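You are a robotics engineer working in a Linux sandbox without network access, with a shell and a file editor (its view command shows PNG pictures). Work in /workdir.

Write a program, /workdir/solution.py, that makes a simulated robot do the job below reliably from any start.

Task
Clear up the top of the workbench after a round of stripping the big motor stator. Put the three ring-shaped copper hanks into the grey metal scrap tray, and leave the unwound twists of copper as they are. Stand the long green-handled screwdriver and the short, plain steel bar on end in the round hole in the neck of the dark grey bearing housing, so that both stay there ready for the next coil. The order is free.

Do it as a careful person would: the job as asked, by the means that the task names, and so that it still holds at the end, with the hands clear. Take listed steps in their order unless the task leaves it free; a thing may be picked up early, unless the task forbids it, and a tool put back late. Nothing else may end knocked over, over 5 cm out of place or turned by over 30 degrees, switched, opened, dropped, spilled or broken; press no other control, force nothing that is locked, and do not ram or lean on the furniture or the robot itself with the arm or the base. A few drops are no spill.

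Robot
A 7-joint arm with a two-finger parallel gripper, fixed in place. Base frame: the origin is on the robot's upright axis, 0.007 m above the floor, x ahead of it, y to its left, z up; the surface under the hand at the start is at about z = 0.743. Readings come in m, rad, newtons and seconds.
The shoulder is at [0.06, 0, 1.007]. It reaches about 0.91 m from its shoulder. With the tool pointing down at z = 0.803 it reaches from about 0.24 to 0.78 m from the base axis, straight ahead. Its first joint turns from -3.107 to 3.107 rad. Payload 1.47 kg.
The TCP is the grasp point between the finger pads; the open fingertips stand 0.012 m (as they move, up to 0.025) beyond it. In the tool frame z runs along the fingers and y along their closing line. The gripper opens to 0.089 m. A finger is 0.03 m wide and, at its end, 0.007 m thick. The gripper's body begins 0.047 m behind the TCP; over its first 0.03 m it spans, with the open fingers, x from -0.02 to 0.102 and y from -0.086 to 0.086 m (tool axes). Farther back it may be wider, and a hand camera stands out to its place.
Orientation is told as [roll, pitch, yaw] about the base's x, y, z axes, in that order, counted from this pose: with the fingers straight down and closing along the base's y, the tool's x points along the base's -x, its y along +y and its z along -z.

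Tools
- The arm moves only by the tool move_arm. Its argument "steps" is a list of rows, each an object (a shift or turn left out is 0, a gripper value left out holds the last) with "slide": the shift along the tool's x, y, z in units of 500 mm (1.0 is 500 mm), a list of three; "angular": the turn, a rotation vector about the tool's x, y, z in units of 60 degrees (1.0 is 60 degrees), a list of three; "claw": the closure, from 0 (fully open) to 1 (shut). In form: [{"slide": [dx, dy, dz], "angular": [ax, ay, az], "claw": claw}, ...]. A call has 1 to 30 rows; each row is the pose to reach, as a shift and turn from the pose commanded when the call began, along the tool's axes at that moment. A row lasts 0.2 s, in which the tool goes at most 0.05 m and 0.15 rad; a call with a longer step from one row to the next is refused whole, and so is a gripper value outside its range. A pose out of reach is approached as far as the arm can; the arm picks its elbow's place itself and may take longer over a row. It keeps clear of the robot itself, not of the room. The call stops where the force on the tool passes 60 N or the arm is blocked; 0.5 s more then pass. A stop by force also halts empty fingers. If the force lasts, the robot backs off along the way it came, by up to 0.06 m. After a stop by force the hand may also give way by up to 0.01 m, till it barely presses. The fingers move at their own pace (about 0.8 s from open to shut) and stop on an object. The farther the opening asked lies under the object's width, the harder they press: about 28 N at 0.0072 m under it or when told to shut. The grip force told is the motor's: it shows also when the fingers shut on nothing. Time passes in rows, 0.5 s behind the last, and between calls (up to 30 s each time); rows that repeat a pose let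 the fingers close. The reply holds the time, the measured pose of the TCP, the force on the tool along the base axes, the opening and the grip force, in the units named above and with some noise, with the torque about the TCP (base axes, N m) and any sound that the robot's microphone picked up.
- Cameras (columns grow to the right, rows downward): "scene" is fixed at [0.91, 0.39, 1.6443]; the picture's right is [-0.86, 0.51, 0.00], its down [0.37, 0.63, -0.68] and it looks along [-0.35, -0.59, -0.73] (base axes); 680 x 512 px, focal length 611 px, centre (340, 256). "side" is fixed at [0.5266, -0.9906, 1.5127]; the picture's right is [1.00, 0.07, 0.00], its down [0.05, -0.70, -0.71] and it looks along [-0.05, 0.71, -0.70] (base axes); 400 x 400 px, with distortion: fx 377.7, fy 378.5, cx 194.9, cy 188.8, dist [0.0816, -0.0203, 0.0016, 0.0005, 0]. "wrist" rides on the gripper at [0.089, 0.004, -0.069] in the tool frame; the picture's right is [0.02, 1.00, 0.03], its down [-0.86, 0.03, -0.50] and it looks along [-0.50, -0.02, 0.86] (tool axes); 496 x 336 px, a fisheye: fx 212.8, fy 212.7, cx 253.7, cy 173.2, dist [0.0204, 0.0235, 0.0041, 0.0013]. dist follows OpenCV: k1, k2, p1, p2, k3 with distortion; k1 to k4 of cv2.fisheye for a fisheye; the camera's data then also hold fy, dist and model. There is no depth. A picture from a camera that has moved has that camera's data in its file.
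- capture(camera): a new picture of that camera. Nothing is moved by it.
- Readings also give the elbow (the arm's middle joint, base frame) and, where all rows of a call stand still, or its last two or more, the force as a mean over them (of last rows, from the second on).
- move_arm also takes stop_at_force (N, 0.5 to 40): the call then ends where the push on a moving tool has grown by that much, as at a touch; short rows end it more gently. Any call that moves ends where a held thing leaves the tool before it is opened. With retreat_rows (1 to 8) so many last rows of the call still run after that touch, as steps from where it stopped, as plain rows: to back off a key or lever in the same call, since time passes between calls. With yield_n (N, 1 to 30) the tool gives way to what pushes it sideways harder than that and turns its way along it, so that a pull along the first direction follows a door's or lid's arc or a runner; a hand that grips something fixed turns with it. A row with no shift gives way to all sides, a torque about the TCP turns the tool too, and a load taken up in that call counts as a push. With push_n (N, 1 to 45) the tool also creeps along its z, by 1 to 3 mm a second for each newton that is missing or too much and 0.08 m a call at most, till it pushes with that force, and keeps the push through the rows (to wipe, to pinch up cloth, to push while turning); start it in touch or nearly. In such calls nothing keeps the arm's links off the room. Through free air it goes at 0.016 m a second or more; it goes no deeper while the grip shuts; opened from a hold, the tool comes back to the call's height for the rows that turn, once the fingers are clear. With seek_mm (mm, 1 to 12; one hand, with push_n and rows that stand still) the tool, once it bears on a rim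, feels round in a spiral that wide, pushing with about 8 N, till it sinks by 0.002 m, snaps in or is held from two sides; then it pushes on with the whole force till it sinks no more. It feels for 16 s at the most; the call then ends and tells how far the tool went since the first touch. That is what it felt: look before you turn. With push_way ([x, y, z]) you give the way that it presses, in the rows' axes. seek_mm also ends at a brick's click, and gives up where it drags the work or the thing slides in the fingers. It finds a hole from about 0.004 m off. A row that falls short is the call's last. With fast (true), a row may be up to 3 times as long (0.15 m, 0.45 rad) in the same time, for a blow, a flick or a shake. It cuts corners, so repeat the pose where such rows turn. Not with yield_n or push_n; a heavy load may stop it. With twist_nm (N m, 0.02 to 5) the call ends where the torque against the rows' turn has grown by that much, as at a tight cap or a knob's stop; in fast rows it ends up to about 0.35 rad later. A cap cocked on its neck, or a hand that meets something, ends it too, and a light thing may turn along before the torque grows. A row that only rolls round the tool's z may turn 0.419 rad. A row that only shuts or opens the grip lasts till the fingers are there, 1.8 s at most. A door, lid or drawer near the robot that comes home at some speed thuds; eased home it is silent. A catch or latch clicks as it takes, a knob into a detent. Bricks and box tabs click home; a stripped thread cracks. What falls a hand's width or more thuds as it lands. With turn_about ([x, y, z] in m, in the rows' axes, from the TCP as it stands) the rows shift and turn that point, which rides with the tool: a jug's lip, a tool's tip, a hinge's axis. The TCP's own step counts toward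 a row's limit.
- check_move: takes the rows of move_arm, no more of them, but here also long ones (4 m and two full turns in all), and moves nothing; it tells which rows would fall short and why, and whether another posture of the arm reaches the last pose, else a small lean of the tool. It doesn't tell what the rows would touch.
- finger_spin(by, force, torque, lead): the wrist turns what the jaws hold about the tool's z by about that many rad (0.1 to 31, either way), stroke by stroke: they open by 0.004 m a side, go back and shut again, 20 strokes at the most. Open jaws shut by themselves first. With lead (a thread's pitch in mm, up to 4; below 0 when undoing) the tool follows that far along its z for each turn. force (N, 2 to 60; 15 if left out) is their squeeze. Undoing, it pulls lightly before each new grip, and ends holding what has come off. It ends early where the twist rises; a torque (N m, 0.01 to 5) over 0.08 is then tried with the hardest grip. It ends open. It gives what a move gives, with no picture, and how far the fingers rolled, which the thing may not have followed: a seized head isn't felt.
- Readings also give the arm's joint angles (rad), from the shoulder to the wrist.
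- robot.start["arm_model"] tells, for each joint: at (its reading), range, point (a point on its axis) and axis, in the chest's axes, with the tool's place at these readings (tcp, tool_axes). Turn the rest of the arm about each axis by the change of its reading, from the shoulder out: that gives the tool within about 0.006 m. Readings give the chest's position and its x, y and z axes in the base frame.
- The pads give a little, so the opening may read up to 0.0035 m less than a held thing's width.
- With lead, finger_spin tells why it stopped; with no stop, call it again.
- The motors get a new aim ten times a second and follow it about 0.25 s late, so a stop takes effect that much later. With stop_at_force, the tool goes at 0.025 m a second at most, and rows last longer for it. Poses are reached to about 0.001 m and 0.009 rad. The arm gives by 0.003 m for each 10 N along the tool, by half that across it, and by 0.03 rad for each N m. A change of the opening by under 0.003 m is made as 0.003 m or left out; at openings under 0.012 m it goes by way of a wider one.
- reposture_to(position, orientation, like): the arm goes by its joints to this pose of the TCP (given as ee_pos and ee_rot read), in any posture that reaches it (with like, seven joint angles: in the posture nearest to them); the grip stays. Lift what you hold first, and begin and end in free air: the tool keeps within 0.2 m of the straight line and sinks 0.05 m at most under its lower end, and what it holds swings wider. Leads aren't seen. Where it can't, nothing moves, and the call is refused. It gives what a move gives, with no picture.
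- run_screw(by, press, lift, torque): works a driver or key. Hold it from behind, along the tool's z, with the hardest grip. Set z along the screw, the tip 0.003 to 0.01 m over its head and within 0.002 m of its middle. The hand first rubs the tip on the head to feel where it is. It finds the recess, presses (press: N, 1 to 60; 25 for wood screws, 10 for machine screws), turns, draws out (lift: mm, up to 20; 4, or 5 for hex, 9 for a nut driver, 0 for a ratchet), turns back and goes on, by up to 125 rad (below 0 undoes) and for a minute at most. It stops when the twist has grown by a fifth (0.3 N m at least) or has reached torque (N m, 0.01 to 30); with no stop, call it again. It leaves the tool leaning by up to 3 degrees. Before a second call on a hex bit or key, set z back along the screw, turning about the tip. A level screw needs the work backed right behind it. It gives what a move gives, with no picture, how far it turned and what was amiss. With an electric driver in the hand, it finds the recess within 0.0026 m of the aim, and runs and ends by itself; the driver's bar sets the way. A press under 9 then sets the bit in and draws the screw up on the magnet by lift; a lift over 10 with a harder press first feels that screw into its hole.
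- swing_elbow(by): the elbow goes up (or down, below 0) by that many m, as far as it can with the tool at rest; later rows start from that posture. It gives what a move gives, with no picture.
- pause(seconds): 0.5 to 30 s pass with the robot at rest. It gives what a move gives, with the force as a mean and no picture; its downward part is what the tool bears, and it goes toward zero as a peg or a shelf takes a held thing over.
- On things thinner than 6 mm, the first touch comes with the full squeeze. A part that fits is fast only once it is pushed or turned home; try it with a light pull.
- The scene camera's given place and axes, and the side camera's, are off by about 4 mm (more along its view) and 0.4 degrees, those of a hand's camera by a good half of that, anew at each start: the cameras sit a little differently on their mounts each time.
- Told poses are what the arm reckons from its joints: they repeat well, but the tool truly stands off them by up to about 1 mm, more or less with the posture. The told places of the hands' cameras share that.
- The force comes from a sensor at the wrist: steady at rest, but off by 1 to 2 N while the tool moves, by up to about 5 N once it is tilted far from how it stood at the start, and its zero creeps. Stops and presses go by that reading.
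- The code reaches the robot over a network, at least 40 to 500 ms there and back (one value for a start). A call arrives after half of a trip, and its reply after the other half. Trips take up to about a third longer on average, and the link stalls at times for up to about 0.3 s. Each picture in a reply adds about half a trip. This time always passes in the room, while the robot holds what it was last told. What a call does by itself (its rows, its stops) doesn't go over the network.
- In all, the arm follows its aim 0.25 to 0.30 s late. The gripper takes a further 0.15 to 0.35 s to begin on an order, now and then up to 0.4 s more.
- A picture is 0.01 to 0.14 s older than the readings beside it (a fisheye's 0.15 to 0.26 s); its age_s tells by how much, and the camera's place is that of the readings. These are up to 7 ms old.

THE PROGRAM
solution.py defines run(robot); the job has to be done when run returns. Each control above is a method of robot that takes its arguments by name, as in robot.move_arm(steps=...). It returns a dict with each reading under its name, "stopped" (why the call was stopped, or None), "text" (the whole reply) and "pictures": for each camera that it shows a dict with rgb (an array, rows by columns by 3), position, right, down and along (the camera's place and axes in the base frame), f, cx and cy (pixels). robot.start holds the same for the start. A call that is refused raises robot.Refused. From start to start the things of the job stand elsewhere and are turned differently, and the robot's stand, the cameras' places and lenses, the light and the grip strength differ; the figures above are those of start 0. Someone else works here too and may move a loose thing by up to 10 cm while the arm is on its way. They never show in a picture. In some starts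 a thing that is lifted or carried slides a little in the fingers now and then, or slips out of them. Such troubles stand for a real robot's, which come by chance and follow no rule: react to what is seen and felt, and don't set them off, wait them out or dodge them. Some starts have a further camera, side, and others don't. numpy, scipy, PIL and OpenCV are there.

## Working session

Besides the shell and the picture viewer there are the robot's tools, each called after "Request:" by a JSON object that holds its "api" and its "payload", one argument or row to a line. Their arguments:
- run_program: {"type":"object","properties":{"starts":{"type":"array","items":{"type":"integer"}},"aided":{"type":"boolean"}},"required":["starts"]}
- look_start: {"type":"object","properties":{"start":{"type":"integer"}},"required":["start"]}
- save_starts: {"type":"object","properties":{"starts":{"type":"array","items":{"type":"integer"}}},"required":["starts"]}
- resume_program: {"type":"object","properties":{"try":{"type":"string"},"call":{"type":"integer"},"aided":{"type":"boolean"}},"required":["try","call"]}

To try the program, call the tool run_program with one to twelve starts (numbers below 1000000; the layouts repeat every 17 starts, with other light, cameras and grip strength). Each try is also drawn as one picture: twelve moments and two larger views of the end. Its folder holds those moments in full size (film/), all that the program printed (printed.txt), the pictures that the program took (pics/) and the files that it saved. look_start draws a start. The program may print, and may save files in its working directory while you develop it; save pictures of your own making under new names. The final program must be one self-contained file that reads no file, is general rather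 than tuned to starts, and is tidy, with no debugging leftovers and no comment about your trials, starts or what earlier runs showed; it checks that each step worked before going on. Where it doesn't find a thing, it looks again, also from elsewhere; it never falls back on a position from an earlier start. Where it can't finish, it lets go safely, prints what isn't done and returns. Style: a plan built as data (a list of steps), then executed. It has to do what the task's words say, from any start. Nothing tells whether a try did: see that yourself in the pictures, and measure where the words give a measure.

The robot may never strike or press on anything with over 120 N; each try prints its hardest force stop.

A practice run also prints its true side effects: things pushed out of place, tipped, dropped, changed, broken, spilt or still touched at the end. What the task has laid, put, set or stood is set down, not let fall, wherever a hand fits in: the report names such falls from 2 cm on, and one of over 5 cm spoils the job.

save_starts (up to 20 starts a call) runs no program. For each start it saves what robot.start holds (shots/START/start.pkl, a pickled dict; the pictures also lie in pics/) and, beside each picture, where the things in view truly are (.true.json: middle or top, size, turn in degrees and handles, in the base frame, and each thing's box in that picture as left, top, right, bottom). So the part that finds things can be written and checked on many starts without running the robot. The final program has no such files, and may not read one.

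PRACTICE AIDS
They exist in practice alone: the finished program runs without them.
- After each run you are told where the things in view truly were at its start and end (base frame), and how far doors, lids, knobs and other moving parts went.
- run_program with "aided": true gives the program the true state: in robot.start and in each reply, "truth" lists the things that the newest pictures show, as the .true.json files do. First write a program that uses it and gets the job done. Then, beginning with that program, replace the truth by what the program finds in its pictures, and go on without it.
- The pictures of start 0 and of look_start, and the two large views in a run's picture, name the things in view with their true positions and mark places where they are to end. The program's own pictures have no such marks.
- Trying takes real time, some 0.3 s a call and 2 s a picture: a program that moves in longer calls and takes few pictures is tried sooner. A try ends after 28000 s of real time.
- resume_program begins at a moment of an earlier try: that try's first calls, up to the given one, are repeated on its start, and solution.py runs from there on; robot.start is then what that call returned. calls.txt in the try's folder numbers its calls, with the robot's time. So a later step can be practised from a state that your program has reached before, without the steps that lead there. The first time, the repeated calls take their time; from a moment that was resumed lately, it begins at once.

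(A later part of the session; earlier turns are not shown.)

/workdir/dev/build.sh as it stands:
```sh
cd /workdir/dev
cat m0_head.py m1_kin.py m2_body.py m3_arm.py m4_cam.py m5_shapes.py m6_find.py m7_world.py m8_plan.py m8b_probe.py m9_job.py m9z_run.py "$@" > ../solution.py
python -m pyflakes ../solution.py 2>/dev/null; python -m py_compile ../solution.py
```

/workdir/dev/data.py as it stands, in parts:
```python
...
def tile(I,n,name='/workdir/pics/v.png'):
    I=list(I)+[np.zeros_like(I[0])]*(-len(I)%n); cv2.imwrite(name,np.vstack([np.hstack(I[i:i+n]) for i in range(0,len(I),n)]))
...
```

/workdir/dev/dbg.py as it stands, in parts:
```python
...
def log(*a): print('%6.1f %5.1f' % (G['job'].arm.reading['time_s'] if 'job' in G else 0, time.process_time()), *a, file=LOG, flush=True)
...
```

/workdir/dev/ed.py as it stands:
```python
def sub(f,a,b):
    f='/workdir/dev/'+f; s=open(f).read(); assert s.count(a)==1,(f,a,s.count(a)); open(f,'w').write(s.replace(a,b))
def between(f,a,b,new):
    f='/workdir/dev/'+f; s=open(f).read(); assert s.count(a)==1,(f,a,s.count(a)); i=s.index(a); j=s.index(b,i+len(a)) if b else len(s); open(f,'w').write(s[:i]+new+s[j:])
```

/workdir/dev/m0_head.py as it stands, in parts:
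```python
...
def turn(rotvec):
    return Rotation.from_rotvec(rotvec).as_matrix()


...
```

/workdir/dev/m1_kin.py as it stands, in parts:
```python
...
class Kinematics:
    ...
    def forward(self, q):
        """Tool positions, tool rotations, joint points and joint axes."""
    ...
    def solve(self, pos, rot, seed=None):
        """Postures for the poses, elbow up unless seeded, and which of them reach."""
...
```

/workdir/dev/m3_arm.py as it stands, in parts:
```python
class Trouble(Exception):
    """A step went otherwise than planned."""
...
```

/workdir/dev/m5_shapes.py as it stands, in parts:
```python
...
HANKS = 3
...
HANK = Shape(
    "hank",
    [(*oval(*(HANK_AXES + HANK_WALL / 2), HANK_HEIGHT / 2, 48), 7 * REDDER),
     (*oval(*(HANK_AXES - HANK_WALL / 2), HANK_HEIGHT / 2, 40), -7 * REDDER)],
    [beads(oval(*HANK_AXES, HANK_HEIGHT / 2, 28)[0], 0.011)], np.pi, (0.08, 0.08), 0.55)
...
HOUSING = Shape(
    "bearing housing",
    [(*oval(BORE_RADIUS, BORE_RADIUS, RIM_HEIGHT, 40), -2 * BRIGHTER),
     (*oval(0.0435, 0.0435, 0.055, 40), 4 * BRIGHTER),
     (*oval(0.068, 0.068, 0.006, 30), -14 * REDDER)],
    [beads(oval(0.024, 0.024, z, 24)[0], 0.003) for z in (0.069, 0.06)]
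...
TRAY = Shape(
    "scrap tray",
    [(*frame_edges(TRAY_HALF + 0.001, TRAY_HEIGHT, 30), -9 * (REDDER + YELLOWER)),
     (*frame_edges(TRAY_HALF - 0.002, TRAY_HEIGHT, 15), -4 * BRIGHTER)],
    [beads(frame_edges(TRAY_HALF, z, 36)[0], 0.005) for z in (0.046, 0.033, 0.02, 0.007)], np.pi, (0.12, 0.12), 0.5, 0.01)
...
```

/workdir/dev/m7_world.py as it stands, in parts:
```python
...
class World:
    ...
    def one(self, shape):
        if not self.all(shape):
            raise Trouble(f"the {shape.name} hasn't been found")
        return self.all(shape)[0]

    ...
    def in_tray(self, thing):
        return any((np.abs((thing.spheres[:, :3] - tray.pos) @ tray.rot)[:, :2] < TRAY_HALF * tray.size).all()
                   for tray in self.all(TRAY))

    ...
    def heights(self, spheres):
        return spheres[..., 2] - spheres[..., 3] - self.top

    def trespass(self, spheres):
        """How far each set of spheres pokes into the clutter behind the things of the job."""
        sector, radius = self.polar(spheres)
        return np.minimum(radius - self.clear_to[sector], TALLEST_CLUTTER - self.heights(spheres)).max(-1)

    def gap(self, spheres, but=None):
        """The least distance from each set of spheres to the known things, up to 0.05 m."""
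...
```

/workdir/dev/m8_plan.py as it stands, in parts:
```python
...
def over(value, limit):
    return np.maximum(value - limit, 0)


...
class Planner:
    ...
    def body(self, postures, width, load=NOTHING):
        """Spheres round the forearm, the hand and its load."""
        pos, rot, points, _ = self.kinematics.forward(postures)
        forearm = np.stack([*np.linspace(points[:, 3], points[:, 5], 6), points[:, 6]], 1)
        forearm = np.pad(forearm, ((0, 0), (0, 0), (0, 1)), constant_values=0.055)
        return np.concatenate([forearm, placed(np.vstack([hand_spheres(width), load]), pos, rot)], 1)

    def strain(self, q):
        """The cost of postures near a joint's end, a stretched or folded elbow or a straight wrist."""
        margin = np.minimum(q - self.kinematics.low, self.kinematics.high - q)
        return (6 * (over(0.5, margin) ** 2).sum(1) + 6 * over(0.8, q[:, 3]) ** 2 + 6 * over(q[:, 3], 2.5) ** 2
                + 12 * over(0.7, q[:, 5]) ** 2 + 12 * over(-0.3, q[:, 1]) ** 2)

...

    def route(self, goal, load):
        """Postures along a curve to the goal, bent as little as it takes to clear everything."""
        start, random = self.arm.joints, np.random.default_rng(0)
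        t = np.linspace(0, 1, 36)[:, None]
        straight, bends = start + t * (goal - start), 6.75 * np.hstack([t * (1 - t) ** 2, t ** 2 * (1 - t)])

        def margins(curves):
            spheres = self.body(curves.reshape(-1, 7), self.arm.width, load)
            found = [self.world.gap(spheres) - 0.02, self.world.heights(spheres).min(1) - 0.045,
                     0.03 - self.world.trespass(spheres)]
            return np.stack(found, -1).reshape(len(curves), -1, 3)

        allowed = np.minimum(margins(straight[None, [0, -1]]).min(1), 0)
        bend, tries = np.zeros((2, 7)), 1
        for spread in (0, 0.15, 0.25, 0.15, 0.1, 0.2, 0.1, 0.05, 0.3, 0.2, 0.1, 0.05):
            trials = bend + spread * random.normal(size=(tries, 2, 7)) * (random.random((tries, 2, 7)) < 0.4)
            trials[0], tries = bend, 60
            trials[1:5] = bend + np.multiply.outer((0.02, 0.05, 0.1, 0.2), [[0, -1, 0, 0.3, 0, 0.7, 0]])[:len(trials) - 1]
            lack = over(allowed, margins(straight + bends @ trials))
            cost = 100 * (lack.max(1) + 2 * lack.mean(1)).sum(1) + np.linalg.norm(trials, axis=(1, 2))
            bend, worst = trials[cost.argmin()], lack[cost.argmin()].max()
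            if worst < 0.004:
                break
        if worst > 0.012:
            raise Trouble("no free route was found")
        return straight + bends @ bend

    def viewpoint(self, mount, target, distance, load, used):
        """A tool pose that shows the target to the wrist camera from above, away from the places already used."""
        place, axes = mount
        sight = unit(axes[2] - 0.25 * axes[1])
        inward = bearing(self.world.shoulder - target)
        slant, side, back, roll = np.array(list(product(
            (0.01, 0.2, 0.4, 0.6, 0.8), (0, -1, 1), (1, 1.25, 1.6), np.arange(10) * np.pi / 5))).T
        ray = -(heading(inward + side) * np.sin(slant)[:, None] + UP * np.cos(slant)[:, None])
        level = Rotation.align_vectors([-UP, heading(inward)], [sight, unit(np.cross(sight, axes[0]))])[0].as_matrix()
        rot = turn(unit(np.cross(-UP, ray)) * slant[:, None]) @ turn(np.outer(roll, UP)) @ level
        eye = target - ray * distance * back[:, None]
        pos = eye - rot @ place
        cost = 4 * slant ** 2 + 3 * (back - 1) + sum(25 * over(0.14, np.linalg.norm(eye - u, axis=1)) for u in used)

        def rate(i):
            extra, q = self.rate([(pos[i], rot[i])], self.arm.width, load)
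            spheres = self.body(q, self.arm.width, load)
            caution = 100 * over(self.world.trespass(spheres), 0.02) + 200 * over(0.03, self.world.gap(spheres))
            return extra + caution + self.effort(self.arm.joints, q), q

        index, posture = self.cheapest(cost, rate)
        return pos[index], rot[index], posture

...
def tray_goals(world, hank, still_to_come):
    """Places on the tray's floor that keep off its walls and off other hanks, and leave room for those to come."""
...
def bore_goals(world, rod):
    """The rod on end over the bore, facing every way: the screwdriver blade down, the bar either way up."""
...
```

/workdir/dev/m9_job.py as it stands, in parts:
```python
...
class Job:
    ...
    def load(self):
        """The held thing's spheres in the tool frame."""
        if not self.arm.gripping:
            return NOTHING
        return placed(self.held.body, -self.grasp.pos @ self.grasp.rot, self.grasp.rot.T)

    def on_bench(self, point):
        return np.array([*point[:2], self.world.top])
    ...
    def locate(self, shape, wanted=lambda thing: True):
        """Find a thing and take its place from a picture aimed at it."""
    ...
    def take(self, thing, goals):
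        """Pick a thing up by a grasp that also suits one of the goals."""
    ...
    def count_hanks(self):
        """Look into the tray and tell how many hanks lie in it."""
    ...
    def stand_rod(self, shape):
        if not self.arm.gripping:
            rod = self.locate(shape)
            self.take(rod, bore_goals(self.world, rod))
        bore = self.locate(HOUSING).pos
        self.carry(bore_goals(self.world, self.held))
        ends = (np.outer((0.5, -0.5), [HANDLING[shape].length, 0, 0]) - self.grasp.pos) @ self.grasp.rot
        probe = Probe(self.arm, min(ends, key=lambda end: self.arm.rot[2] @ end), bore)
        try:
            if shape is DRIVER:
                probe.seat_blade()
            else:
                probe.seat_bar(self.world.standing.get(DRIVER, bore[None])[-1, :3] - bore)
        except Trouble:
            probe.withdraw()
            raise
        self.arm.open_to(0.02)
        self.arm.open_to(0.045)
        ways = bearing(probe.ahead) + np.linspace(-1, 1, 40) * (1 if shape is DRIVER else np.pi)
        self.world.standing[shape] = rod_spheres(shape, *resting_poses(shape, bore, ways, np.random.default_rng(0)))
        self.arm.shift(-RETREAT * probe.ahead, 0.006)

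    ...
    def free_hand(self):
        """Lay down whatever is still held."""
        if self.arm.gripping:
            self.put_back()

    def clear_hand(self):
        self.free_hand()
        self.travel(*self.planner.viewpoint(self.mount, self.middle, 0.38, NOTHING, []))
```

View /workdir/runs/020_start5/film.png

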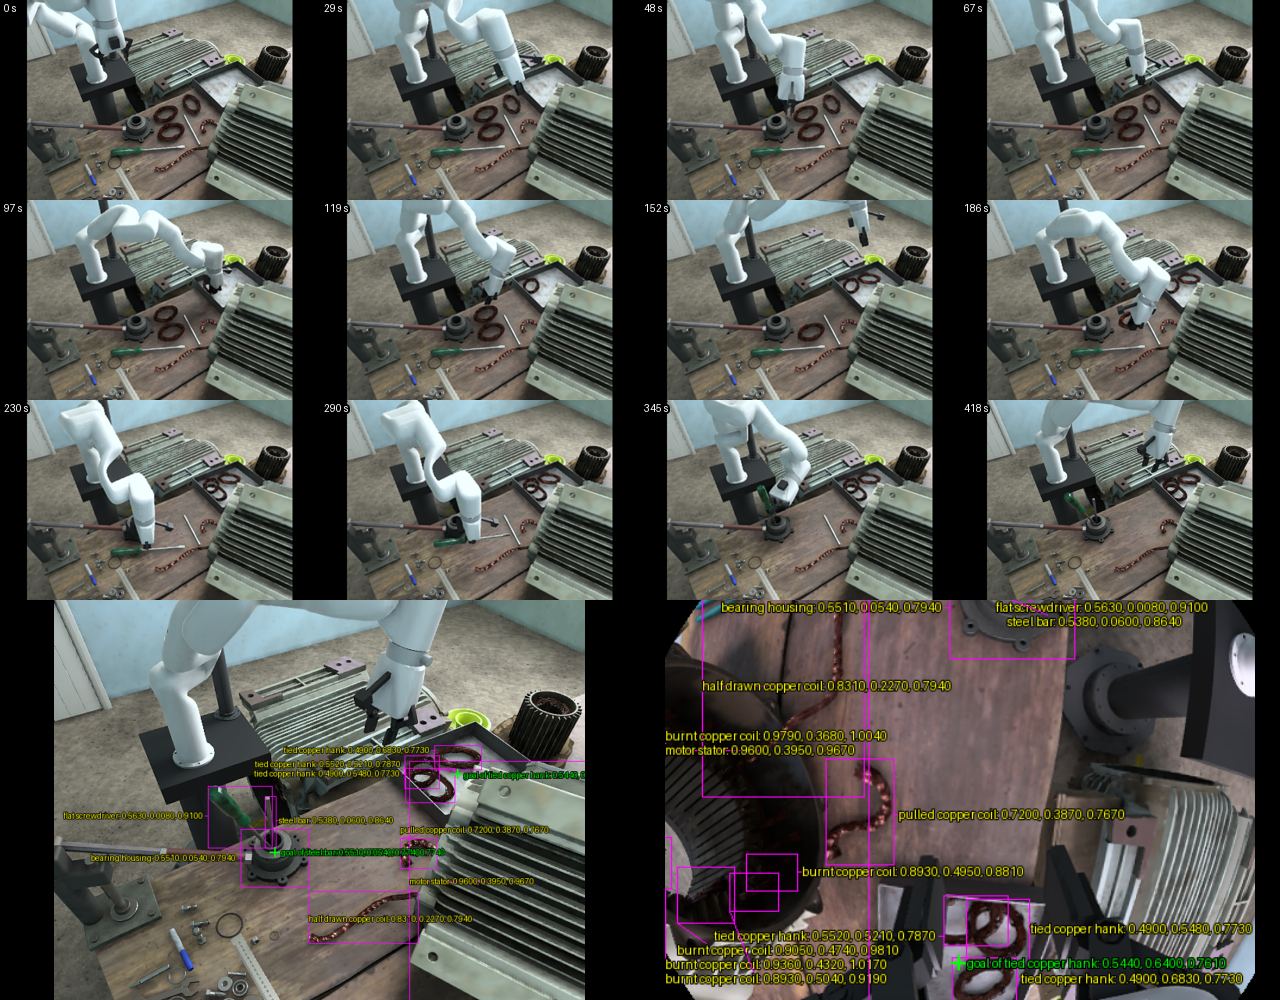

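```bash
cd /workdir; grep -v -e travel -e PICTURE -e raise_elbow runs/020_start5/log.txt | sed 's/0\.758\]/]/g' | cut -c1-230 | sed -n '1,400p' | awk 'NR>40' | grep -v "sightings \[\(screw\|steel\|bearing\)" | cut -c1-200 | tail -95
```

```text
 110.8  14.0 sightings [hank . [0.542 0.215 ] 0.1500] -> [<hank [0.542 0.216 ] 97 [1.004 1.01 ] 0.94> <hank [0.65  0.182 ] 91 [0.979 1.03 ] 0.75>]
 110.8  14.3 sightings [hank . [0.65  0.184 ] 0.1200] -> [<hank [0.542 0.216 ] 96 [1.004 1.01 ] 0.94> <hank [0.65  0.182 ] 91 [0.978 1.03 ] 0.75>]
 110.8  14.4 sightings [hank . [0.542 0.216 ] 0.1200] -> [<hank [0.542 0.216 ] 96 [1.004 1.01 ] 0.94> <hank [0.65  0.182 ] 91 [0.979 1.03 ] 0.75>]
 110.8  14.4 locate [hank .] -> <hank [0.542 0.216 ] 97 [1.004 1.01 ] 0.94>
 112.8  14.9 open_to 0.042 0.0425 [0.1, 0.3, 0.3] 
 125.4  14.9 lower [0.0600 0.0060 3] -> -0.0009
 127.7  14.9 open_to 0 0.0223 [0.1, 0.6, 0.2] 
 129.9  14.9 take [<hank [0.542 0.216 ] 97 [1.004 1.01 ] 0.94> .] -> None
 136.9  15.2 sightings [scrap tray . [0.544 0.641 ] 0.1500] -> [<scrap tray [0.544 0.64  ] 90 [1.027 1.054] 0.58>]
 136.9  15.2 locate [scrap tray] -> <scrap tray [0.544 0.64  ] 90 [1.027 1.054] 0.58>
 136.9  15.2 sightings [hank . [0.544 0.64  ] 0.2000] -> [<hank [0.495 0.545 ] 116 [0.922 0.99 ] 0.62>]
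 136.9  15.2 count_hanks [] -> 1
 146.1  15.4 lower [0.0680 0.0120 4] -> 0.0031
 147.5  15.4 open_to 0.042 0.042 [0.4, 0.2, 0.5] 
 152.9  15.6 sightings [scrap tray . [0.544 0.64  ] 0.1500] -> [<scrap tray [0.544 0.64  ] 90 [1.026 1.053] 0.68>]
 152.9  15.6 locate [scrap tray] -> <scrap tray [0.544 0.64  ] 90 [1.026 1.053] 0.68>
 152.9  15.7 sightings [hank . [0.544 0.64  ] 0.2000] -> [<hank [0.492 0.682 ] 60 [1.002 1.012] 0.99> <hank [0.491 0.548 ] 123 [1.013 1.017] 0.92>]
 152.9  15.7 count_hanks [] -> 2
 152.9  15.7 ==== END True
 152.9  15.7 ==== STEP put hank 3 of 3 into the tray
 157.8  15.8 sightings [hank . [0.65  0.184 ] 0.1500] -> [<hank [0.649 0.184 ] 86 [0.971 1.017] 0.92>]
 157.8  16.2 sightings [hank . [0.649 0.184 ] 0.1200] -> [<hank [0.649 0.184 ] 86 [0.971 1.017] 0.92>]
 157.8  16.2 locate [hank .] -> <hank [0.649 0.184 ] 86 [0.971 1.017] 0.92>
 159.7  16.6 open_to 0.042 0.042 [0.5, 0.4, -0.3] 
 164.3  16.6 take [<hank [0.649 0.184 ] 86 [0.971 1.017] 0.92> .] RAISED Trouble("the hank isn't where it was")
 167.2  16.8 sightings [hank . [0.649 0.184 ] 0.1500] -> [<hank [0.626 0.201 ] 90 [0.961 1.014] 0.96>]
 167.2  16.9 sightings [hank . [0.626 0.201 ] 0.1200] -> [<hank [0.626 0.201 ] 90 [0.961 1.014] 0.96>]
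 167.2  16.9 locate [hank .] -> <hank [0.626 0.201 ] 90 [0.961 1.014] 0.96>
 168.9  17.4 open_to 0.042 0.042 [0.1, -0.1, 0.2] 
 181.5  17.4 lower [0.0600 0.0060 3] -> -0.0001
 183.7  17.4 open_to 0 0.0223 [0.1, -0.4, -0.2] 
 185.9  17.4 take [<hank [0.626 0.201 ] 90 [0.961 1.014] 0.96> .] -> None
 193.2  17.6 sightings [scrap tray . [0.544 0.64  ] 0.1500] -> [<scrap tray [0.545 0.64  ] 90 [1.027 1.054] 0.69>]
 193.2  17.6 locate [scrap tray] -> <scrap tray [0.545 0.64  ] 90 [1.027 1.054] 0.69>
 193.2  17.7 sightings [hank . [0.545 0.64  ] 0.2000] -> [<hank [0.492 0.682 ] 60 [0.998 1.015] 0.98>]
 193.2  17.7 count_hanks [] -> 1
 200.1  17.8 lower [0.0680 0.0120 4] -> 0.0237
 206.0  17.9 lower [0.0680 0.0120 4] -> 0.0233
 211.9  17.9 lower [0.0680 0.0120 4] -> 0.0232
 213.3  17.9 open_to 0.042 0.042 [0.3, 0.1, 0.2] 
 218.6  18.1 sightings [scrap tray . [0.545 0.64  ] 0.1500] -> [<scrap tray [0.544 0.64  ] 90 [1.029 1.053] 0.78>]
 218.6  18.1 locate [scrap tray] -> <scrap tray [0.544 0.64  ] 90 [1.029 1.053] 0.78>
 218.6  18.2 sightings [hank . [0.544 0.64  ] 0.2000] -> [<hank [0.491 0.682 ] 60 [0.997 1.01 ] 0.97> <hank [0.555 0.519 ] 39 [0.979 0.974] 0.87> <hank [0.491 0.549 ] 125 [0.989 1.019] 0.81>]
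 218.6  18.2 count_hanks [] -> 3
 218.6  18.2 ==== END True
 218.6  18.2 ==== STEP stand the screwdriver in the housing
 224.0  18.8 locate [screwdriver] -> <screwdriver [0.682 0.047 ] 68 [1.004 1.   ] 0.96>
 226.4  19.2 open_to 0.034 0.0341 [0.4, 0.1, -0.2] 
 236.8  19.3 lower [0.0600 0.0060 3] -> -0.0006
 239.2  19.3 open_to 0 0.0079 [-0.3, -0.2, 0.1] 
 239.2  19.3 !! None stopped in row 5: the held thing left the tool; the commanded pose is now the measured one
 240.5  19.3 take [<screwdriver [0.682 0.047 ] 68 [1.004 1.   ] 0.96> .] RAISED Trouble('it has left the fingers')
 247.2  22.5 locate [screwdriver] -> <screwdriver [0.682 0.046 ] 67 [1. 1.] 0.96>
 249.8  22.9 open_to 0.034 0.0341 [0.3, 0.0, -0.2] 
 259.6  23.0 lower [0.0600 0.0060 3] -> -0.0005
 261.9  23.0 open_to 0 0.0079 [-0.4, -0.1, 0.1] 
 264.1  23.1 take [<screwdriver [0.682 0.046 ] 67 [1. 1.] 0.96> .] -> None
 264.1  23.2 !! None stopped in row 5: the held thing left the tool; the commanded pose is now the measured one
 265.9  23.2 locate [bearing housing] RAISED Trouble('it has left the fingers')
 272.6  26.4 locate [screwdriver] -> <screwdriver [0.68  0.074 ] 71 [1.015 1.   ] 0.96>
 275.2  26.8 open_to 0.034 0.0341 [0.1, 0.1, 0.3] 
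 285.2  27.0 lower [0.0600 0.0060 3] -> 0.0000
 287.5  27.0 open_to 0 0.0079 [-0.9, 0.4, 0.1] 
 289.7  27.0 take [<screwdriver [0.68  0.074 ] 71 [1.015 1.   ] 0.96> .] -> None
 294.6  27.1 locate [bearing housing] -> <bearing housing [0.551 0.054 ] 0 [1. 1.] 0.55>
 312.4  27.3 sound [] -> 0.0076 tip [ 0.    -0.001  0.008] [3.3, 0.1, -2.6]
 317.9  27.3 sidle [[ 0.022  0.013 -0.   ]] -> True tip [0.012 0.007 0.029] [2.2, 0.0, -3.5]
 325.2  27.3 sidle [[-0.022 -0.013  0.   ]] -> True tip [-0.012 -0.007  0.03 ] [3.0, 0.5, -3.3]
 328.1  27.3 sound [] -> 0.0176 tip [-0.01  -0.006  0.018] [2.3, 0.8, -1.6]
 331.9  27.3 sidle [[-0.     0.     0.029]] -> False tip [-0.     0.     0.023] [2.6, 1.0, -3.4]
 333.4  27.3 sound [-0.0074] -> 0.0176 tip [-0.001  0.001  0.018] [2.4, 0.8, -1.6]
 336.3  27.3 sidle [[ 0.003 -0.006  0.029]] -> False tip [ 0.003 -0.006  0.023] [2.3, 1.0, -3.3]
 339.6  27.3 sound [-0.0074] -> 0.0019 tip [ 0.004 -0.006  0.002] [2.4, 0.6, -1.5]
 344.7  27.3 pivot [[0.555 0.048 0.761] [ 0.191  0.11  -0.   ] 1.8000] -> False
 346.1  27.3 open_to 0.02 0.0204 [2.1, 0.7, -1.3] 
 347.7  27.3 open_to 0.045 0.0451 [1.9, 0.9, -1.1] 
 357.8  27.6 standing screwdriver 0.53 way -79 lean 16
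 357.8  27.6 ==== END True
 357.8  27.6 ==== STEP stand the steel bar in the housing
 361.8  27.8 locate [steel bar] -> <steel bar [0.681 0.279 ] 169 [1.002 1.   ] 0.97>
 364.1  28.5 open_to 0.034 0.0343 [0.3, -0.1, -0.5] 
 372.6  28.5 lower [0.0600 0.0060 3] -> -0.0006
 375.1  28.5 open_to 0 0.0108 [-0.3, -0.3, -0.7] 
 377.3  28.5 take [<steel bar [0.681 0.279 ] 169 [1.002 1.   ] 0.97> .] -> None
 384.4  28.6 locate [bearing housing] -> <bearing housing [0.55  0.054 ] 0 [1. 1.] 0.54>
 395.7  28.7 sound [0.0520] -> 0.0520 tip [-0.007  0.     0.052] [1.8, 0.6, -3.1]
 398.2  28.7 sidle [[-0.025  0.    -0.   ]] -> True tip [-0.014 -0.     0.052] [2.7, 0.2, -3.2]
 403.5  28.8 sound [] -> 0.0167 tip [-0.013  0.     0.017] [1.9, 0.2, -1.7]
 404.9  28.8 open_to 0.02 0.0199 [1.9, 0.4, -1.7] 
 406.5  28.8 open_to 0.045 0.0449 [1.8, 0.5, -1.8] 
 415.2  28.9 standing screwdriver 0.57 way -72 lean 20
 415.2  29.0 standing steel bar 0.65 way -95 lean 1
 415.2  29.0 ==== END True
 415.2  29.0 ==== STEP clear the hand
 418.1  29.0 ==== END True
```

```bash
cd /workdir/dev; python - <<'E'
from ed import *
between('m8_plan.py','    def route(','    def viewpoint','''    def route(self, goal, load):
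        """Postures that take the tool to the goal, as near to a straight line as clears everything."""
        random, t = np.random.default_rng(0), np.linspace(0, 1, 37)[:, None]
        direct = self.arm.joints + t * (goal - self.arm.joints)
        blend = 13.5 * t * (1 - t) * np.hstack([2 / 3 - t, t - 1 / 3])
        track, turns = self.kinematics.forward(direct[::12])[:2]
        thirds = np.linspace(track[0], track[-1], 4)[1:3]

        def curves(detours):
            rot = turn(4 * detours[..., 3:].reshape(-1, 3)) @ np.tile(turns[1:3], (len(detours), 1, 1))
            seeds = np.tile(direct[[12, 24]], (len(detours), 1))
            knots = self.kinematics.solve((thirds + detours[..., :3]).reshape(-1, 3), rot, seeds)[0]
            return direct + blend @ (knots - seeds).reshape(-1, 2, 7)

        def margins(postures):
            q = postures.reshape(-1, 7)
            spheres = self.body(q, self.arm.width, load)
            found = [self.world.gap(spheres) - 0.02, self.world.heights(spheres).min(1) - 0.055,
                     0.03 - self.world.trespass(spheres), 0.01 * (1 - self.strain(q))]
            return np.stack(found, -1).reshape(*postures.shape[:-1], -1)

        allowed = np.minimum(margins(direct[[0, -1]]).min(0), 0)
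        detours = np.zeros((1, 2, 6))
        for spread in (0.04, 0.07, 0.04, 0.02, 0.1, 0.05, 0.02, 0.1, 0.05, 0.02, 0.01):
            postures = curves(detours)
            lack = over(allowed, margins(postures))
            best = (30 * (lack.max(1) + 2 * lack.mean(1)).sum(1) + np.linalg.norm(detours, axis=(1, 2))).argmin()
            if lack[best].max() < 0.004:
                break
            changes = spread * random.normal(size=(50, 2, 6)) * (random.random((50, 2, 6)) < 0.4)
            changes[:5] = np.multiply.outer((0, 0.015, 0.03, 0.06, 0.1), [np.eye(6)[2]])
            changes[5] = np.pad(track[1:3] - thirds, ((0, 0), (0, 3))) - detours[best]
            detours = detours[best] + changes
        if lack[best].max() > 0.012:
            raise Trouble("no free route was found")
        return postures[best]

''')
sub('m9_job.py','''        if not self.arm.gripping:
            hank = self.locate(HANK, lambda thing: not self.world.in_tray(thing))
            self.take(hank, tray_goals(self.world, hank, HANKS - count))
        self.count_hanks()
''','''        if self.arm.gripping:
            self.locate(TRAY)
        else:
            hank = self.locate(HANK, lambda thing: not self.world.in_tray(thing))
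            self.take(hank, tray_goals(self.world, hank, HANKS - count))
''')
sub('m9_job.py','''        if not self.arm.gripping:
            rod = self.locate(shape)
            self.take(rod, bore_goals(self.world, rod))
        bore = self.locate(HOUSING).pos
''','''        self.locate(HOUSING)
        if not self.arm.gripping:
            rod = self.locate(shape)
            self.take(rod, bore_goals(self.world, rod))
        bore = self.world.one(HOUSING).pos
''')
E
sh build.sh dbg.py
```

```text
(no output)
```

Request:
{"api": "run_program", "payload": {
  "starts": [0,1,2,3,4,6],
  "aided": true
}}

```text
start 0: the program ran to its end; ended at 422 s after 190 calls; force stops 0; side effects: none; picture: runs/021_start0/film.png
truly, at the start (base frame, m): tied copper hank middle [0.621, -0.184, 0.755], turned -58.0 degrees; copper scrap tray top [0.831, -0.032, 0.746], turned -132.0 degrees; tied copper hank middle [0.514, -0.286, 0.755], turned -143.0 degrees; tied copper hank middle [0.572, -0.39, 0.755], turned -118.0 degrees; flat screwdriver middle [0.51, -0.519, 0.755], turned 22.0 degrees; steel bar middle [0.662, -0.357, 0.748], turned -54.0 degrees; bearing housing middle [0.417, -0.431, 0.779], turned -132.0 degrees; press lever middle [0.242, -0.605, 0.922], turned to -0.0 degrees (shut 0.0, open 100.0); bolt and nut middle [0.309, -0.609, 0.751], turned -158.0 degrees; rubber sealing ring middle [0.389, -0.623, 0.745], turned -132.0 degrees; bolt and nut middle [0.331, -0.64, 0.751], turned -153.0 degrees; 21 mm shim ring middle [0.491, -0.615, 0.745], turned -161.0 degrees
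truly, at the end (base frame, m): tied copper hank middle [0.744, -0.061, 0.758], turned 49.0 degrees; copper scrap tray top [0.831, -0.032, 0.746], turned -132.0 degrees; tied copper hank middle [0.854, 0.054, 0.758], turned 18.0 degrees; tied copper hank middle [0.836, -0.106, 0.758], turned -132.0 degrees; flat screwdriver middle [0.387, -0.469, 0.894], turned 54.0 degrees; steel bar middle [0.41, -0.418, 0.849], turned -173.0 degrees; bearing housing middle [0.417, -0.431, 0.779], turned -132.0 degrees; pulled copper coil middle [0.765, -0.305, 0.752]; half drawn copper coil middle [0.737, -0.498, 0.779]; press lever middle [0.242, -0.605, 0.922], turned to -0.0 degrees (shut 0.0, open 100.0); 21 mm shim ring middle [0.491, -0.615, 0.745], turned -161.0 degrees; rubber sealing ring middle [0.389, -0.623, 0.745], turned -132.0 degrees
truly, parts that move: press lever turns from 0 (shut) to 100 (open) degrees: -0 at the start, -0 to -0 on the way, -0 at the end; press ram slides from 0 (shut) to 38 (open) mm: -0 at the start, -0 to -0 on the way, -0 at the end
stand the screwdriver in the housing: the blade didn't find the middle of the bore
All done.
t=422 pics=28 cpu=21 top=0.7425

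start 1: the program ran to its end; ended at 390 s after 181 calls; force stops 0; side effects: none; picture: runs/021_start1/film.png
truly, at the start (base frame, m): tied copper hank middle [0.584, 0.31, 0.753], turned 12.0 degrees; copper scrap tray top [0.64, 0.548, 0.746], turned -90.0 degrees; tied copper hank middle [0.547, 0.183, 0.753], turned -97.0 degrees; tied copper hank middle [0.689, 0.083, 0.753], turned -87.0 degrees; flat screwdriver middle [0.723, -0.029, 0.755], turned 63.0 degrees; steel bar middle [0.729, 0.193, 0.749], turned -12.0 degrees; bearing housing middle [0.595, -0.029, 0.779], turned -88.0 degrees
truly, at the end (base frame, m): tied copper hank middle [0.583, 0.481, 0.757], turned 90.0 degrees; copper scrap tray top [0.64, 0.548, 0.746], turned -90.0 degrees; tied copper hank middle [0.589, 0.615, 0.757], turned -120.0 degrees; tied copper hank middle [0.686, 0.485, 0.757], turned -118.0 degrees; flat screwdriver middle [0.594, -0.078, 0.894], turned 87.0 degrees; bearing housing bore top [0.595, -0.029, 0.759], turned -88.0 degrees; steel bar middle [0.58, -0.024, 0.849], turned -98.0 degrees; bearing housing middle [0.595, -0.029, 0.779], turned -88.0 degrees; pulled copper coil middle [0.772, 0.301, 0.752]; half drawn copper coil middle [0.879, 0.137, 0.779]; press lever middle [0.58, -0.271, 0.922], turned to -0.0 degrees (shut 0.0, open 100.0)
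truly, parts that move: press lever turns from 0 (shut) to 100 (open) degrees: -0 at the start, -0 to -0 on the way, -0 at the end; press ram slides from 0 (shut) to 38 (open) mm: -0 at the start, -0 to -0 on the way, -0 at the end
put hank 2 of 3 into the tray: it has left the fingers
All done.
t=390 pics=33 cpu=22 top=0.7440

start 2: the program ran to its end; ended at 359 s after 165 calls; force stops 0; side effects: none; picture: runs/021_start2/film.png
truly, at the start (base frame, m): tied copper hank middle [0.674, -0.293, 0.754], turned -68.0 degrees; copper scrap tray top [0.858, -0.129, 0.745], turned -137.0 degrees; tied copper hank middle [0.553, -0.388, 0.754], turned -153.0 degrees; tied copper hank middle [0.576, -0.509, 0.754], turned -130.0 degrees; flat screwdriver middle [0.517, -0.613, 0.755], turned 17.0 degrees; bearing housing bore top [0.424, -0.507, 0.759], turned -135.0 degrees; steel bar middle [0.684, -0.463, 0.748], turned -59.0 degrees; bearing housing middle [0.424, -0.507, 0.779], turned -135.0 degrees; press lever middle [0.243, -0.671, 0.922], turned to -0.0 degrees (shut 0.0, open 100.0); pulled copper coil middle [0.792, -0.42, 0.752]
truly, at the end (base frame, m): tied copper hank middle [0.772, -0.133, 0.756], turned 12.0 degrees; copper scrap tray top [0.858, -0.129, 0.745], turned -137.0 degrees; tied copper hank middle [0.863, -0.048, 0.756], turned 13.0 degrees; tied copper hank middle [0.821, -0.23, 0.756], turned 160.0 degrees; flat screwdriver middle [0.388, -0.539, 0.894], turned 40.0 degrees; steel bar middle [0.436, -0.515, 0.849], turned 33.0 degrees; bearing housing middle [0.424, -0.507, 0.779], turned -135.0 degrees; pulled copper coil middle [0.792, -0.42, 0.752]; half drawn copper coil middle [0.746, -0.61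, 0.779]; press lever middle [0.243, -0.671, 0.922], turned to -0.0 degrees (shut 0.0, open 100.0); rubber sealing ring middle [0.388, -0.702, 0.745], turned -137.0 degrees; bolt and nut middle [0.31, -0.681, 0.762], turned 59.0 degrees; 21 mm shim ring middle [0.487, -0.751, 0.745], turned -173.0 degrees
truly, parts that move: press lever turns from 0 (shut) to 100 (open) degrees: -0 at the start, -0 to -0 on the way, -0 at the end; press ram slides from 0 (shut) to 38 (open) mm: -0 at the start, -0 to -0 on the way, -0 at the end
All done.
t=359 pics=28 cpu=20 top=0.7438

start 3: the program ran to its end; ended at 414 s after 221 calls; force stops 0; side effects: none; picture: runs/021_start3/film.png
truly, at the start (base frame, m): tied copper hank middle [0.609, 0.384, 0.755], turned -176.0 degrees; copper scrap tray top [0.598, 0.646, 0.747], turned -86.0 degrees; tied copper hank middle [0.585, 0.251, 0.755], turned -89.0 degrees; tied copper hank middle [0.718, 0.211, 0.755], turned -95.0 degrees; flat screwdriver middle [0.747, 0.071, 0.756], turned 70.0 degrees; bearing housing bore top [0.618, 0.085, 0.76], turned -84.0 degrees; steel bar middle [0.747, 0.3, 0.75], turned -8.0 degrees; press lever middle [0.629, -0.174, 0.924], turned to -0.0 degrees (shut 0.0, open 100.0); bearing housing middle [0.618, 0.085, 0.781], turned -84.0 degrees
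truly, at the end (base frame, m): tied copper hank middle [0.534, 0.652, 0.758], turned -78.0 degrees; copper scrap tray top [0.598, 0.647, 0.747], turned -86.0 degrees; tied copper hank middle [0.607, 0.548, 0.758], turned -152.0 degrees; tied copper hank middle [0.591, 0.57, 0.778], turned 35.0 degrees; flat screwdriver middle [0.621, 0.036, 0.896], turned 92.0 degrees; bearing housing bore top [0.619, 0.085, 0.76], turned -84.0 degrees; steel bar middle [0.631, 0.091, 0.851], turned 34.0 degrees; bearing housing middle [0.619, 0.085, 0.781], turned -84.0 degrees; pulled copper coil middle [0.782, 0.41, 0.753]; half drawn copper coil middle [0.9, 0.254, 0.78]; 21 mm shim ring middle [0.774, -0.004, 0.746], turned -118.0 degrees; press lever middle [0.629, -0.174, 0.924], turned to -0.0 degrees (shut 0.0, open 100.0)
truly, parts that move: press lever turns from 0 (shut) to 100 (open) degrees: -0 at the start, -0 to -0 on the way, -0 at the end; press ram slides from 0 (shut) to 38 (open) mm: -0 at the start, -0 to -0 on the way, -0 at the end
put hank 3 of 3 into the tray: the check failed
put hank 3 of 3 into the tray: the hank wasn't found
put hank 3 of 3 into the tray: the hank wasn't found
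put hank 3 of 3 into the tray: the hank wasn't found
Not done: put hank 3 of 3 into the tray
t=414 pics=49 cpu=28 top=0.7458

start 4: the program ran to its end; ended at 362 s after 159 calls; force stops 0; side effects: none; picture: runs/021_start4/film.png
truly, at the start (base frame, m): tied copper hank middle [0.275, 0.626, 0.752], turned 33.0 degrees; copper scrap tray top [0.125, 0.826, 0.744], turned -50.0 degrees; tied copper hank middle [0.305, 0.488, 0.752], turned 115.0 degrees; tied copper hank middle [0.446, 0.515, 0.752], turned -47.0 degrees; flat screwdriver middle [0.561, 0.438, 0.753], turned 103.0 degrees; steel bar middle [0.423, 0.613, 0.747], turned 28.0 degrees
truly, at the end (base frame, m): tied copper hank middle [0.133, 0.738, 0.755], turned -19.0 degrees; copper scrap tray top [0.125, 0.826, 0.744], turned -50.0 degrees; tied copper hank middle [0.03, 0.852, 0.755], turned -76.0 degrees; tied copper hank middle [0.215, 0.805, 0.755], turned -86.0 degrees; flat screwdriver middle [0.485, 0.309, 0.893], turned 120.0 degrees; bearing housing bore top [0.462, 0.35, 0.757], turned -40.0 degrees; steel bar middle [0.471, 0.362, 0.848], turned 175.0 degrees; bearing housing middle [0.462, 0.35, 0.778], turned -40.0 degrees; pulled copper coil middle [0.386, 0.722, 0.75]; half drawn copper coil middle [0.573, 0.666, 0.777]; 21 mm shim ring middle [0.631, 0.397, 0.743], turned -11.0 degrees; press lever middle [0.608, 0.161, 0.921], turned to -0.0 degrees (shut 0.0, open 100.0)
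truly, parts that move: press lever turns from 0 (shut) to 100 (open) degrees: -0 at the start, -0 to -0 on the way, -0 at the end; press ram slides from 0 (shut) to 38 (open) mm: -0 at the start, -0 to -0 on the way, -0 at the end
All done.
t=362 pics=27 cpu=21 top=0.7419

start 6: the program ran to its end; ended at 510 s after 226 calls; force stops 0; side effects: hank was dropped, not set down; tied copper hank was let fall 7 cm into its place; picture: runs/021_start6/film.png
truly, at the start (base frame, m): tied copper hank middle [0.198, 0.637, 0.769], turned -144.0 degrees; copper scrap tray top [0.036, 0.822, 0.76], turned -42.0 degrees; tied copper hank middle [0.288, 0.499, 0.769], turned -49.0 degrees; tied copper hank middle [0.403, 0.555, 0.769], turned -33.0 degrees; flat screwdriver middle [0.526, 0.489, 0.769], turned 115.0 degrees; steel bar middle [0.36, 0.651, 0.763], turned 36.0 degrees; press lever middle [0.605, 0.228, 0.937], turned to -0.0 degrees (shut 0.0, open 100.0); bearing housing middle [0.434, 0.397, 0.794], turned -53.0 degrees; press ram middle [0.665, 0.15, 0.859], slid to -0.0 (shut 0.0, open 0.038); bolt and nut middle [0.627, 0.264, 0.765], turned -79.0 degrees; bolt and nut middle [0.641, 0.318, 0.765], turned -64.0 degrees; rubber sealing ring middle [0.623, 0.375, 0.759], turned -42.0 degrees; bolt and nut middle [0.673, 0.335, 0.766], turned -59.0 degrees; marker pen middle [0.702, 0.306, 0.765], turned -127.0 degrees; hex nut middle [0.659, 0.458, 0.762], turned -31.0 degrees; 21 mm shim ring middle [0.656, 0.479, 0.759], turned 15.0 degrees
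truly, at the end (base frame, m): tied copper hank middle [0.051, 0.751, 0.772], turned 17.0 degrees; copper scrap tray top [0.036, 0.822, 0.76], turned -42.0 degrees; tied copper hank middle [0.052, 0.736, 0.796], turned -41.0 degrees; tied copper hank middle [-0.051, 0.837, 0.772], turned 107.0 degrees; flat screwdriver middle [0.466, 0.36, 0.909], turned 134.0 degrees; bearing housing bore top [0.434, 0.397, 0.773], turned -53.0 degrees; steel bar middle [0.44, 0.41, 0.864], turned 65.0 degrees; bearing housing middle [0.434, 0.397, 0.794], turned -53.0 degrees; pulled copper coil middle [0.309, 0.754, 0.766]; half drawn copper coil middle [0.502, 0.724, 0.793]
truly, parts that move: press lever turns from 0 (shut) to 100 (open) degrees: -0 at the start, -0 to -0 on the way, -0 at the end; press ram slides from 0 (shut) to 38 (open) mm: -0 at the start, -0 to -0 on the way, -0 at the end
find the bench: the hank isn't where it was
put hank 1 of 3 into the tray: it has left the fingers
put hank 3 of 3 into the tray: the hank wasn't found
put hank 3 of 3 into the tray: the hank wasn't found
put hank 3 of 3 into the tray: the hank wasn't found
put hank 3 of 3 into the tray: the hank wasn't found
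Not done: put hank 3 of 3 into the tray
t=510 pics=54 cpu=30 top=0.7576
```

```bash
cd /workdir; cat > dev/lg.sh <<'E'
# usage: lg.sh run 'from regex' 'to regex' [extra grep -v]
sed -n "/$2/,/$3/p" /workdir/runs/$1/log.txt | sed -E 's/ +0\.7[3-6][0-9]? *\] (-?[0-9]+ \[)/] \1/g; s/  +/ /g' | grep -v -E "${4:-xxxx}" | cut -c1-${W:-210}
E
sh dev/lg.sh 021_start6 'STEP put hank 1' 'END' raise_el; sh dev/lg.sh 021_start1 'STEP put hank 2' 'END' "raise_el|sight|PICT" | head -12;  sh dev/lg.sh 021_start0 'STEP stand the scr' 'END' "raise_el|sight|PICT"
```

```text
 96.4 14.1 ==== STEP put hank 1 of 3 into the tray
 101.1 14.2 travel [0.183 0.576 0.92 ] z [-0.014 0.273 -0.962] q [ 1.339 0.268 0.001 1.929 0.12 0.682 -0.155] dq 0.54
 102.5 14.2 PICTURE 15 wrist
 102.5 14.3 sightings [hank . [0.198 0.639 0.758] 0.1500] -> [<hank [0.201 0.638] 36 [1.032 1.061] 0.93> <hank [0.26 0.514] 126 [1.008 1.044] 0.64>]
 102.5 14.3 sightings [bearing housing . [0.434 0.396 0.758] 0.1200] -> [<bearing housing [0.433 0.399] 0 [1. 1.] 0.51>]
 102.5 14.4 sightings [steel bar . [0.36 0.65 0.758] 0.1200] -> [<steel bar [0.362 0.651] 35 [1.011 1. ] 0.97> <steel bar [0.329 0.627] 36 [1.029 1. ] 0.71> <steel bar [0.419 0.688] 33 [1.026 1. ] 0.64>]
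 102.5 14.5 sightings [hank . [0.406 0.555 0.758] 0.1200] -> [<hank [0.403 0.555] 147 [1.028 1.048] 0.74>]
 102.5 14.6 sightings [hank . [0.26 0.514 0.758] 0.1200] -> [<hank [0.201 0.638] 36 [1.032 1.06 ] 0.93> <hank [0.26 0.514] 126 [1.01 1.042] 0.63>]
 102.5 14.7 sightings [hank . [0.201 0.638 0.758] 0.1200] -> [<hank [0.201 0.638] 36 [1.033 1.06 ] 0.93> <hank [0.26 0.514] 126 [1.006 1.041] 0.64>]
 102.5 14.7 locate [hank .] -> <hank [0.201 0.638] 36 [1.032 1.061] 0.93>
 106.1 15.1 open_to 0.042 0.0416 [-0.1, 0.4, 0.5] 
 109.0 15.1 travel [0.243 0.626 0.845] z [-0.125 -0.154 -0.98 ] q [1.26 0.981 0. 0.886 0.072 1.462 0.355] dq 0.32
 110.5 15.1 PICTURE 16 wrist
 117.8 15.1 lower [0.0600 0.0060 3] -> -0.0008
 120.9 15.1 open_to 0 0.0229 [-0.5, 0.2, 0.2] 
 123.6 15.1 take [<hank [0.201 0.638] 36 [1.032 1.061] 0.93> .] -> None
 130.8 15.4 !! None stopped in row 11: the held thing left the tool; the commanded pose is now the measured one
 137.6 15.4 travel [0.323 0.511 0.921] z [-0.253 -0.062 -0.965] q [ 1.021 0.55 0.001 1.402 0.187 1.382 -2.167] dq 0.70
 139.0 15.5 PICTURE 17 wrist
 139.0 15.6 sightings [hank . [0.26 0.514 0.758] 0.1500] -> [<hank [0.261 0.514] 133 [1.046 1.05 ] 0.95>]
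 139.0 15.7 sightings [steel bar . [0.36 0.65 0.758] 0.1200] -> [<steel bar [0.359 0.651] 36 [0.973 1. ] 0.95> <steel bar [0.331 0.63] 36 [1.029 1. ] 0.74> <steel bar [0.409 0.687] 36 [0.999 1. ] 0.67>]
 139.0 15.8 sightings [hank . [0.261 0.514 0.758] 0.1200] -> [<hank [0.261 0.514] 133 [1.045 1.05 ] 0.95>]
 139.0 15.8 locate [hank .] -> <hank [0.261 0.514] 133 [1.046 1.05 ] 0.95>
 142.7 16.2 open_to 0.042 0.0424 [-0.2, 0.0, 0.3] 
 146.1 16.2 travel [0.305 0.517 0.845] z [-0.094 0.175 -0.98 ] q [ 1.08 0.411 0.002 1.9 0.249 0.734 -1.159] dq 0.52
 147.5 16.3 PICTURE 18 wrist
 155.0 16.3 lower [0.0600 0.0060 3] -> -0.0011
 158.3 16.3 open_to 0 0.0231 [-1.1, 0.4, 0.7] 
 160.9 16.3 take [<hank [0.261 0.514] 133 [1.046 1.05 ] 0.95> .] -> None
 165.4 16.4 travel [0.094 0.74 0.856] z [-0.11 0.165 -0.98 ] q [ 1.49 1.02 0.001 0.857 0.137 1.111 -0.719] dq 0.43
 169.1 16.4 lower [0.0680 0.0120 4] -> 0.0255
 171.1 16.4 open_to 0.042 0.0421 [-0.4, 0.3, 0.5] 
 176.0 16.5 travel [0.079 0.733 1.038] z [-0.247 0.353 -0.903] q [ 1.462 0.711 0.002 0.957 0.315 1.148 -0.253] dq 0.48
 177.5 16.5 PICTURE 19 wrist
 177.5 16.7 sightings [scrap tray . [0.036 0.822 0.758] 0.1500] -> [<scrap tray [0.036 0.821] 138 [0.979 1.024] 0.69>]
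 177.5 16.8 sightings [steel bar . [0.36 0.65 0.758] 0.1200] -> [<steel bar [0.362 0.651] 35 [1.012 1. ] 0.93>]
 177.5 16.8 locate [scrap tray] -> <scrap tray [0.036 0.821] 138 [0.979 1.024] 0.69>
 177.5 16.9 sightings [hank . [0.036 0.821 0.758] 0.2000] -> [<hank [0.05 0.751] 16 [1.023 1.074] 0.80>]
 177.5 16.9 count_hanks [] -> 1
 177.5 16.9 ==== END True
 128.3 14.5 ==== STEP put hank 2 of 3 into the tray
 132.1 14.6 travel [0.489 0.193 0.905] z [ 0.292 -0.14 -0.946] q [ 0.512 -0.029 -0.002 2.329 -0.428 0.693 1.169] dq 0.04
 133.3 14.8 locate [hank .] -> <hank [0.547 0.183] 82 [0.952 0.965] 0.90>
 135.3 15.2 open_to 0.042 0.0416 [-0.2, 0.4, -0.2] 
 139.7 15.2 travel [0.58 0.17 0.833] z [ 0.066 0.475 -0.878] q [ 0.178 0.366 0.005 2.042 0.762 0.716 -1.832] dq 0.28
 147.1 15.2 lower [0.0600 0.0060 3] -> -0.0005
 149.9 15.2 open_to 0 0.0188 [-0.1, -0.2, 0.2] 
 149.9 15.2 !! None stopped in row 6: the held thing left the tool; the commanded pose is now the measured one
 151.5 15.2 take [<hank [0.547 0.183] 82 [0.952 0.965] 0.90> .] RAISED Trouble('it has left the fingers')
 153.9 15.3 travel [0.676 0.024 0.904] z [ 0.132 0.304 -0.944] q [-0.06 0.464 0.002 1.652 0.393 0.944 -1.596] dq 0.10
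 155.1 15.6 locate [hank .] -> <hank [0.687 0.081] 91 [0.921 0.964] 0.89>
 158.0 16.0 open_to 0.042 0.0416 [0.0, 0.1, -0.2] 
 202.3 17.4 ==== STEP stand the screwdriver in the housing
 207.1 17.5 travel [ 0.352 -0.45 0.95 ] z [ 0.267 0.063 -0.962] q [-1.097 0.187 0.002 1.893 0.319 1.016 -1.61 ] dq 0.10
 208.2 17.7 locate [bearing housing] -> <bearing housing [ 0.419 -0.432] 0 [1. 1.] 0.86>
 210.5 17.8 travel [ 0.451 -0.508 0.938] z [ 0.213 -0.109 -0.971] q [-0.948 0.447 0.001 1.593 0.141 0.89 -1.415] dq 0.09
 211.6 18.3 locate [screwdriver] -> <screwdriver [ 0.508 -0.522] 22 [1.003 1. ] 0.94>
 214.1 18.7 open_to 0.034 0.0341 [0.6, 0.0, 0.9] 
 216.2 18.7 travel [ 0.505 -0.523 0.828] z [ 0. 0. -1.] q [-0.866 0.929 -0. 1.052 0. 1.161 -1.244] dq 0.11
 223.4 18.8 lower [0.0600 0.0060 3] -> -0.0005
 226.1 18.8 open_to 0 0.0079 [0.1, 0.1, 0.6] 
 228.4 18.8 take [<screwdriver [ 0.508 -0.522] 22 [1.003 1. ] 0.94> .] -> None
 235.7 19.4 travel [ 0.441 -0.419 1.004] z [-0.866 -0.5 -0. ] q [-0.4 0.966 -0.006 1.073 -1.241 2.133 -1.008] dq 0.53
 247.7 19.4 sound [] -> 0.0028 tip [-0. 0. 0.003] [-1.0, -1.6, 0.4]
 252.7 19.4 sidle [[ 0.013 -0.022 0. ]] -> True tip [ 0.006 -0.01 0.024] [-1.3, -1.6, -1.9]
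 258.4 19.4 sidle [[-0.013 0.022 0. ]] -> True tip [-0.004 0.007 0.024] [-0.8, -2.1, -1.9]
 261.6 19.4 sound [] -> 0.0119 tip [-0.004 0.005 0.012] [-0.9, -2.6, -1.8]
 264.0 19.5 sidle [[ 0.001 -0.002 0.024]] -> True tip [-0.002 0.004 0.017] [-1.0, -1.8, -1.9]
 265.8 19.5 sound [-0.0131] -> 0.0096 tip [-0.002 0.003 0.01 ] [-0.9, -2.3, -1.7]
 269.2 19.5 sidle [[-0.005 -0.005 0.024]] -> False tip [-0.005 -0.005 0.017] [-0.4, -1.9, -1.9]
 271.7 19.5 sound [-0.0131] -> 0.0030 tip [-0.005 -0.004 0.003] [-0.3, -1.7, -0.3]
 276.0 19.5 sidle [[0.007 0.002 0.024]] -> True tip [0.004 0. 0.016] [-1.5, -1.6, -1.6]
 277.5 19.5 sound [-0.0131] -> 0.0135 tip [0.004 0. 0.013] [-2.0, -2.0, -1.2]
 282.6 19.5 sidle [[-0.011 -0.009 0.024]] -> False tip [-0.011 -0.009 0.017] [-0.7, -1.7, -1.7]
 285.1 19.5 sound [-0.0131] -> 0.0030 tip [-0.01 -0.008 0.003] [-0.3, -0.6, 0.0]
 290.8 19.5 sidle [[0.013 0.005 0.024]] -> True tip [ 0.004 -0.001 0.017] [-1.3, -1.6, -1.9]
 292.8 19.5 sound [-0.0131] -> 0.0080 tip [ 0.003 -0. 0.008] [-1.6, -1.4, -1.5]
 302.5 19.6 travel [ 0.356 -0.41 0.95 ] z [ 0.259 -0.109 -0.96 ] q [-1. -0.015 0.001 2.186 0.236 0.748 -0.882] dq 0.43
 303.6 19.6 locate [bearing housing] -> <bearing housing [ 0.417 -0.433] 0 [1. 1.] 0.48>
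 310.2 19.7 travel [ 0.43 -0.41 1.005] z [-0.5 -0.866 -0. ] q [-0.358 0.471 -0.006 1.88 -1.456 1.682 -0.784] dq 0.37
 322.1 19.7 sound [] -> 0.0029 tip [ 0.001 -0. 0.003] [0.5, -1.7, 0.4]
 327.1 19.7 sidle [[ 0.022 -0.013 0. ]] -> True tip [ 0.011 -0.007 0.025] [-0.1, -1.1, -1.5]
 334.3 19.7 sidle [[-0.022 0.013 -0. ]] -> True tip [-0.013 0.007 0.025] [0.4, -1.7, -1.8]
 336.8 19.7 sound [] -> 0.0190 tip [-0.011 0.006 0.019] [0.9, -1.0, 0.9]
 340.7 19.7 sidle [[-0.001 0. 0.025]] -> False tip [-0.001 0. 0.024] [0.5, -1.1, -1.1]
 344.0 19.7 sound [-0.0060] -> 0.0028 tip [-0.001 0.001 0.003] [0.6, -1.5, 0.4]
 349.3 19.7 pivot [[ 0.416 -0.432 0.746] [ 0.191 -0.11 0. ] 1.8000] -> False
 350.9 19.8 open_to 0.02 0.0205 [0.5, -1.3, 0.7] 
 352.6 19.8 open_to 0.045 0.0451 [0.4, -1.1, 0.6] 
 362.1 19.8 travel [ 0.417 -0.364 1.081] z [-0.018 -0.289 -0.957] q [-0.695 -0.045 -0.001 1.827 -0.253 1.193 0.911] dq 0.45
 363.2 19.9 standing screwdriver 0.64 way -130 lean 20
 363.2 19.9 ==== END True
```

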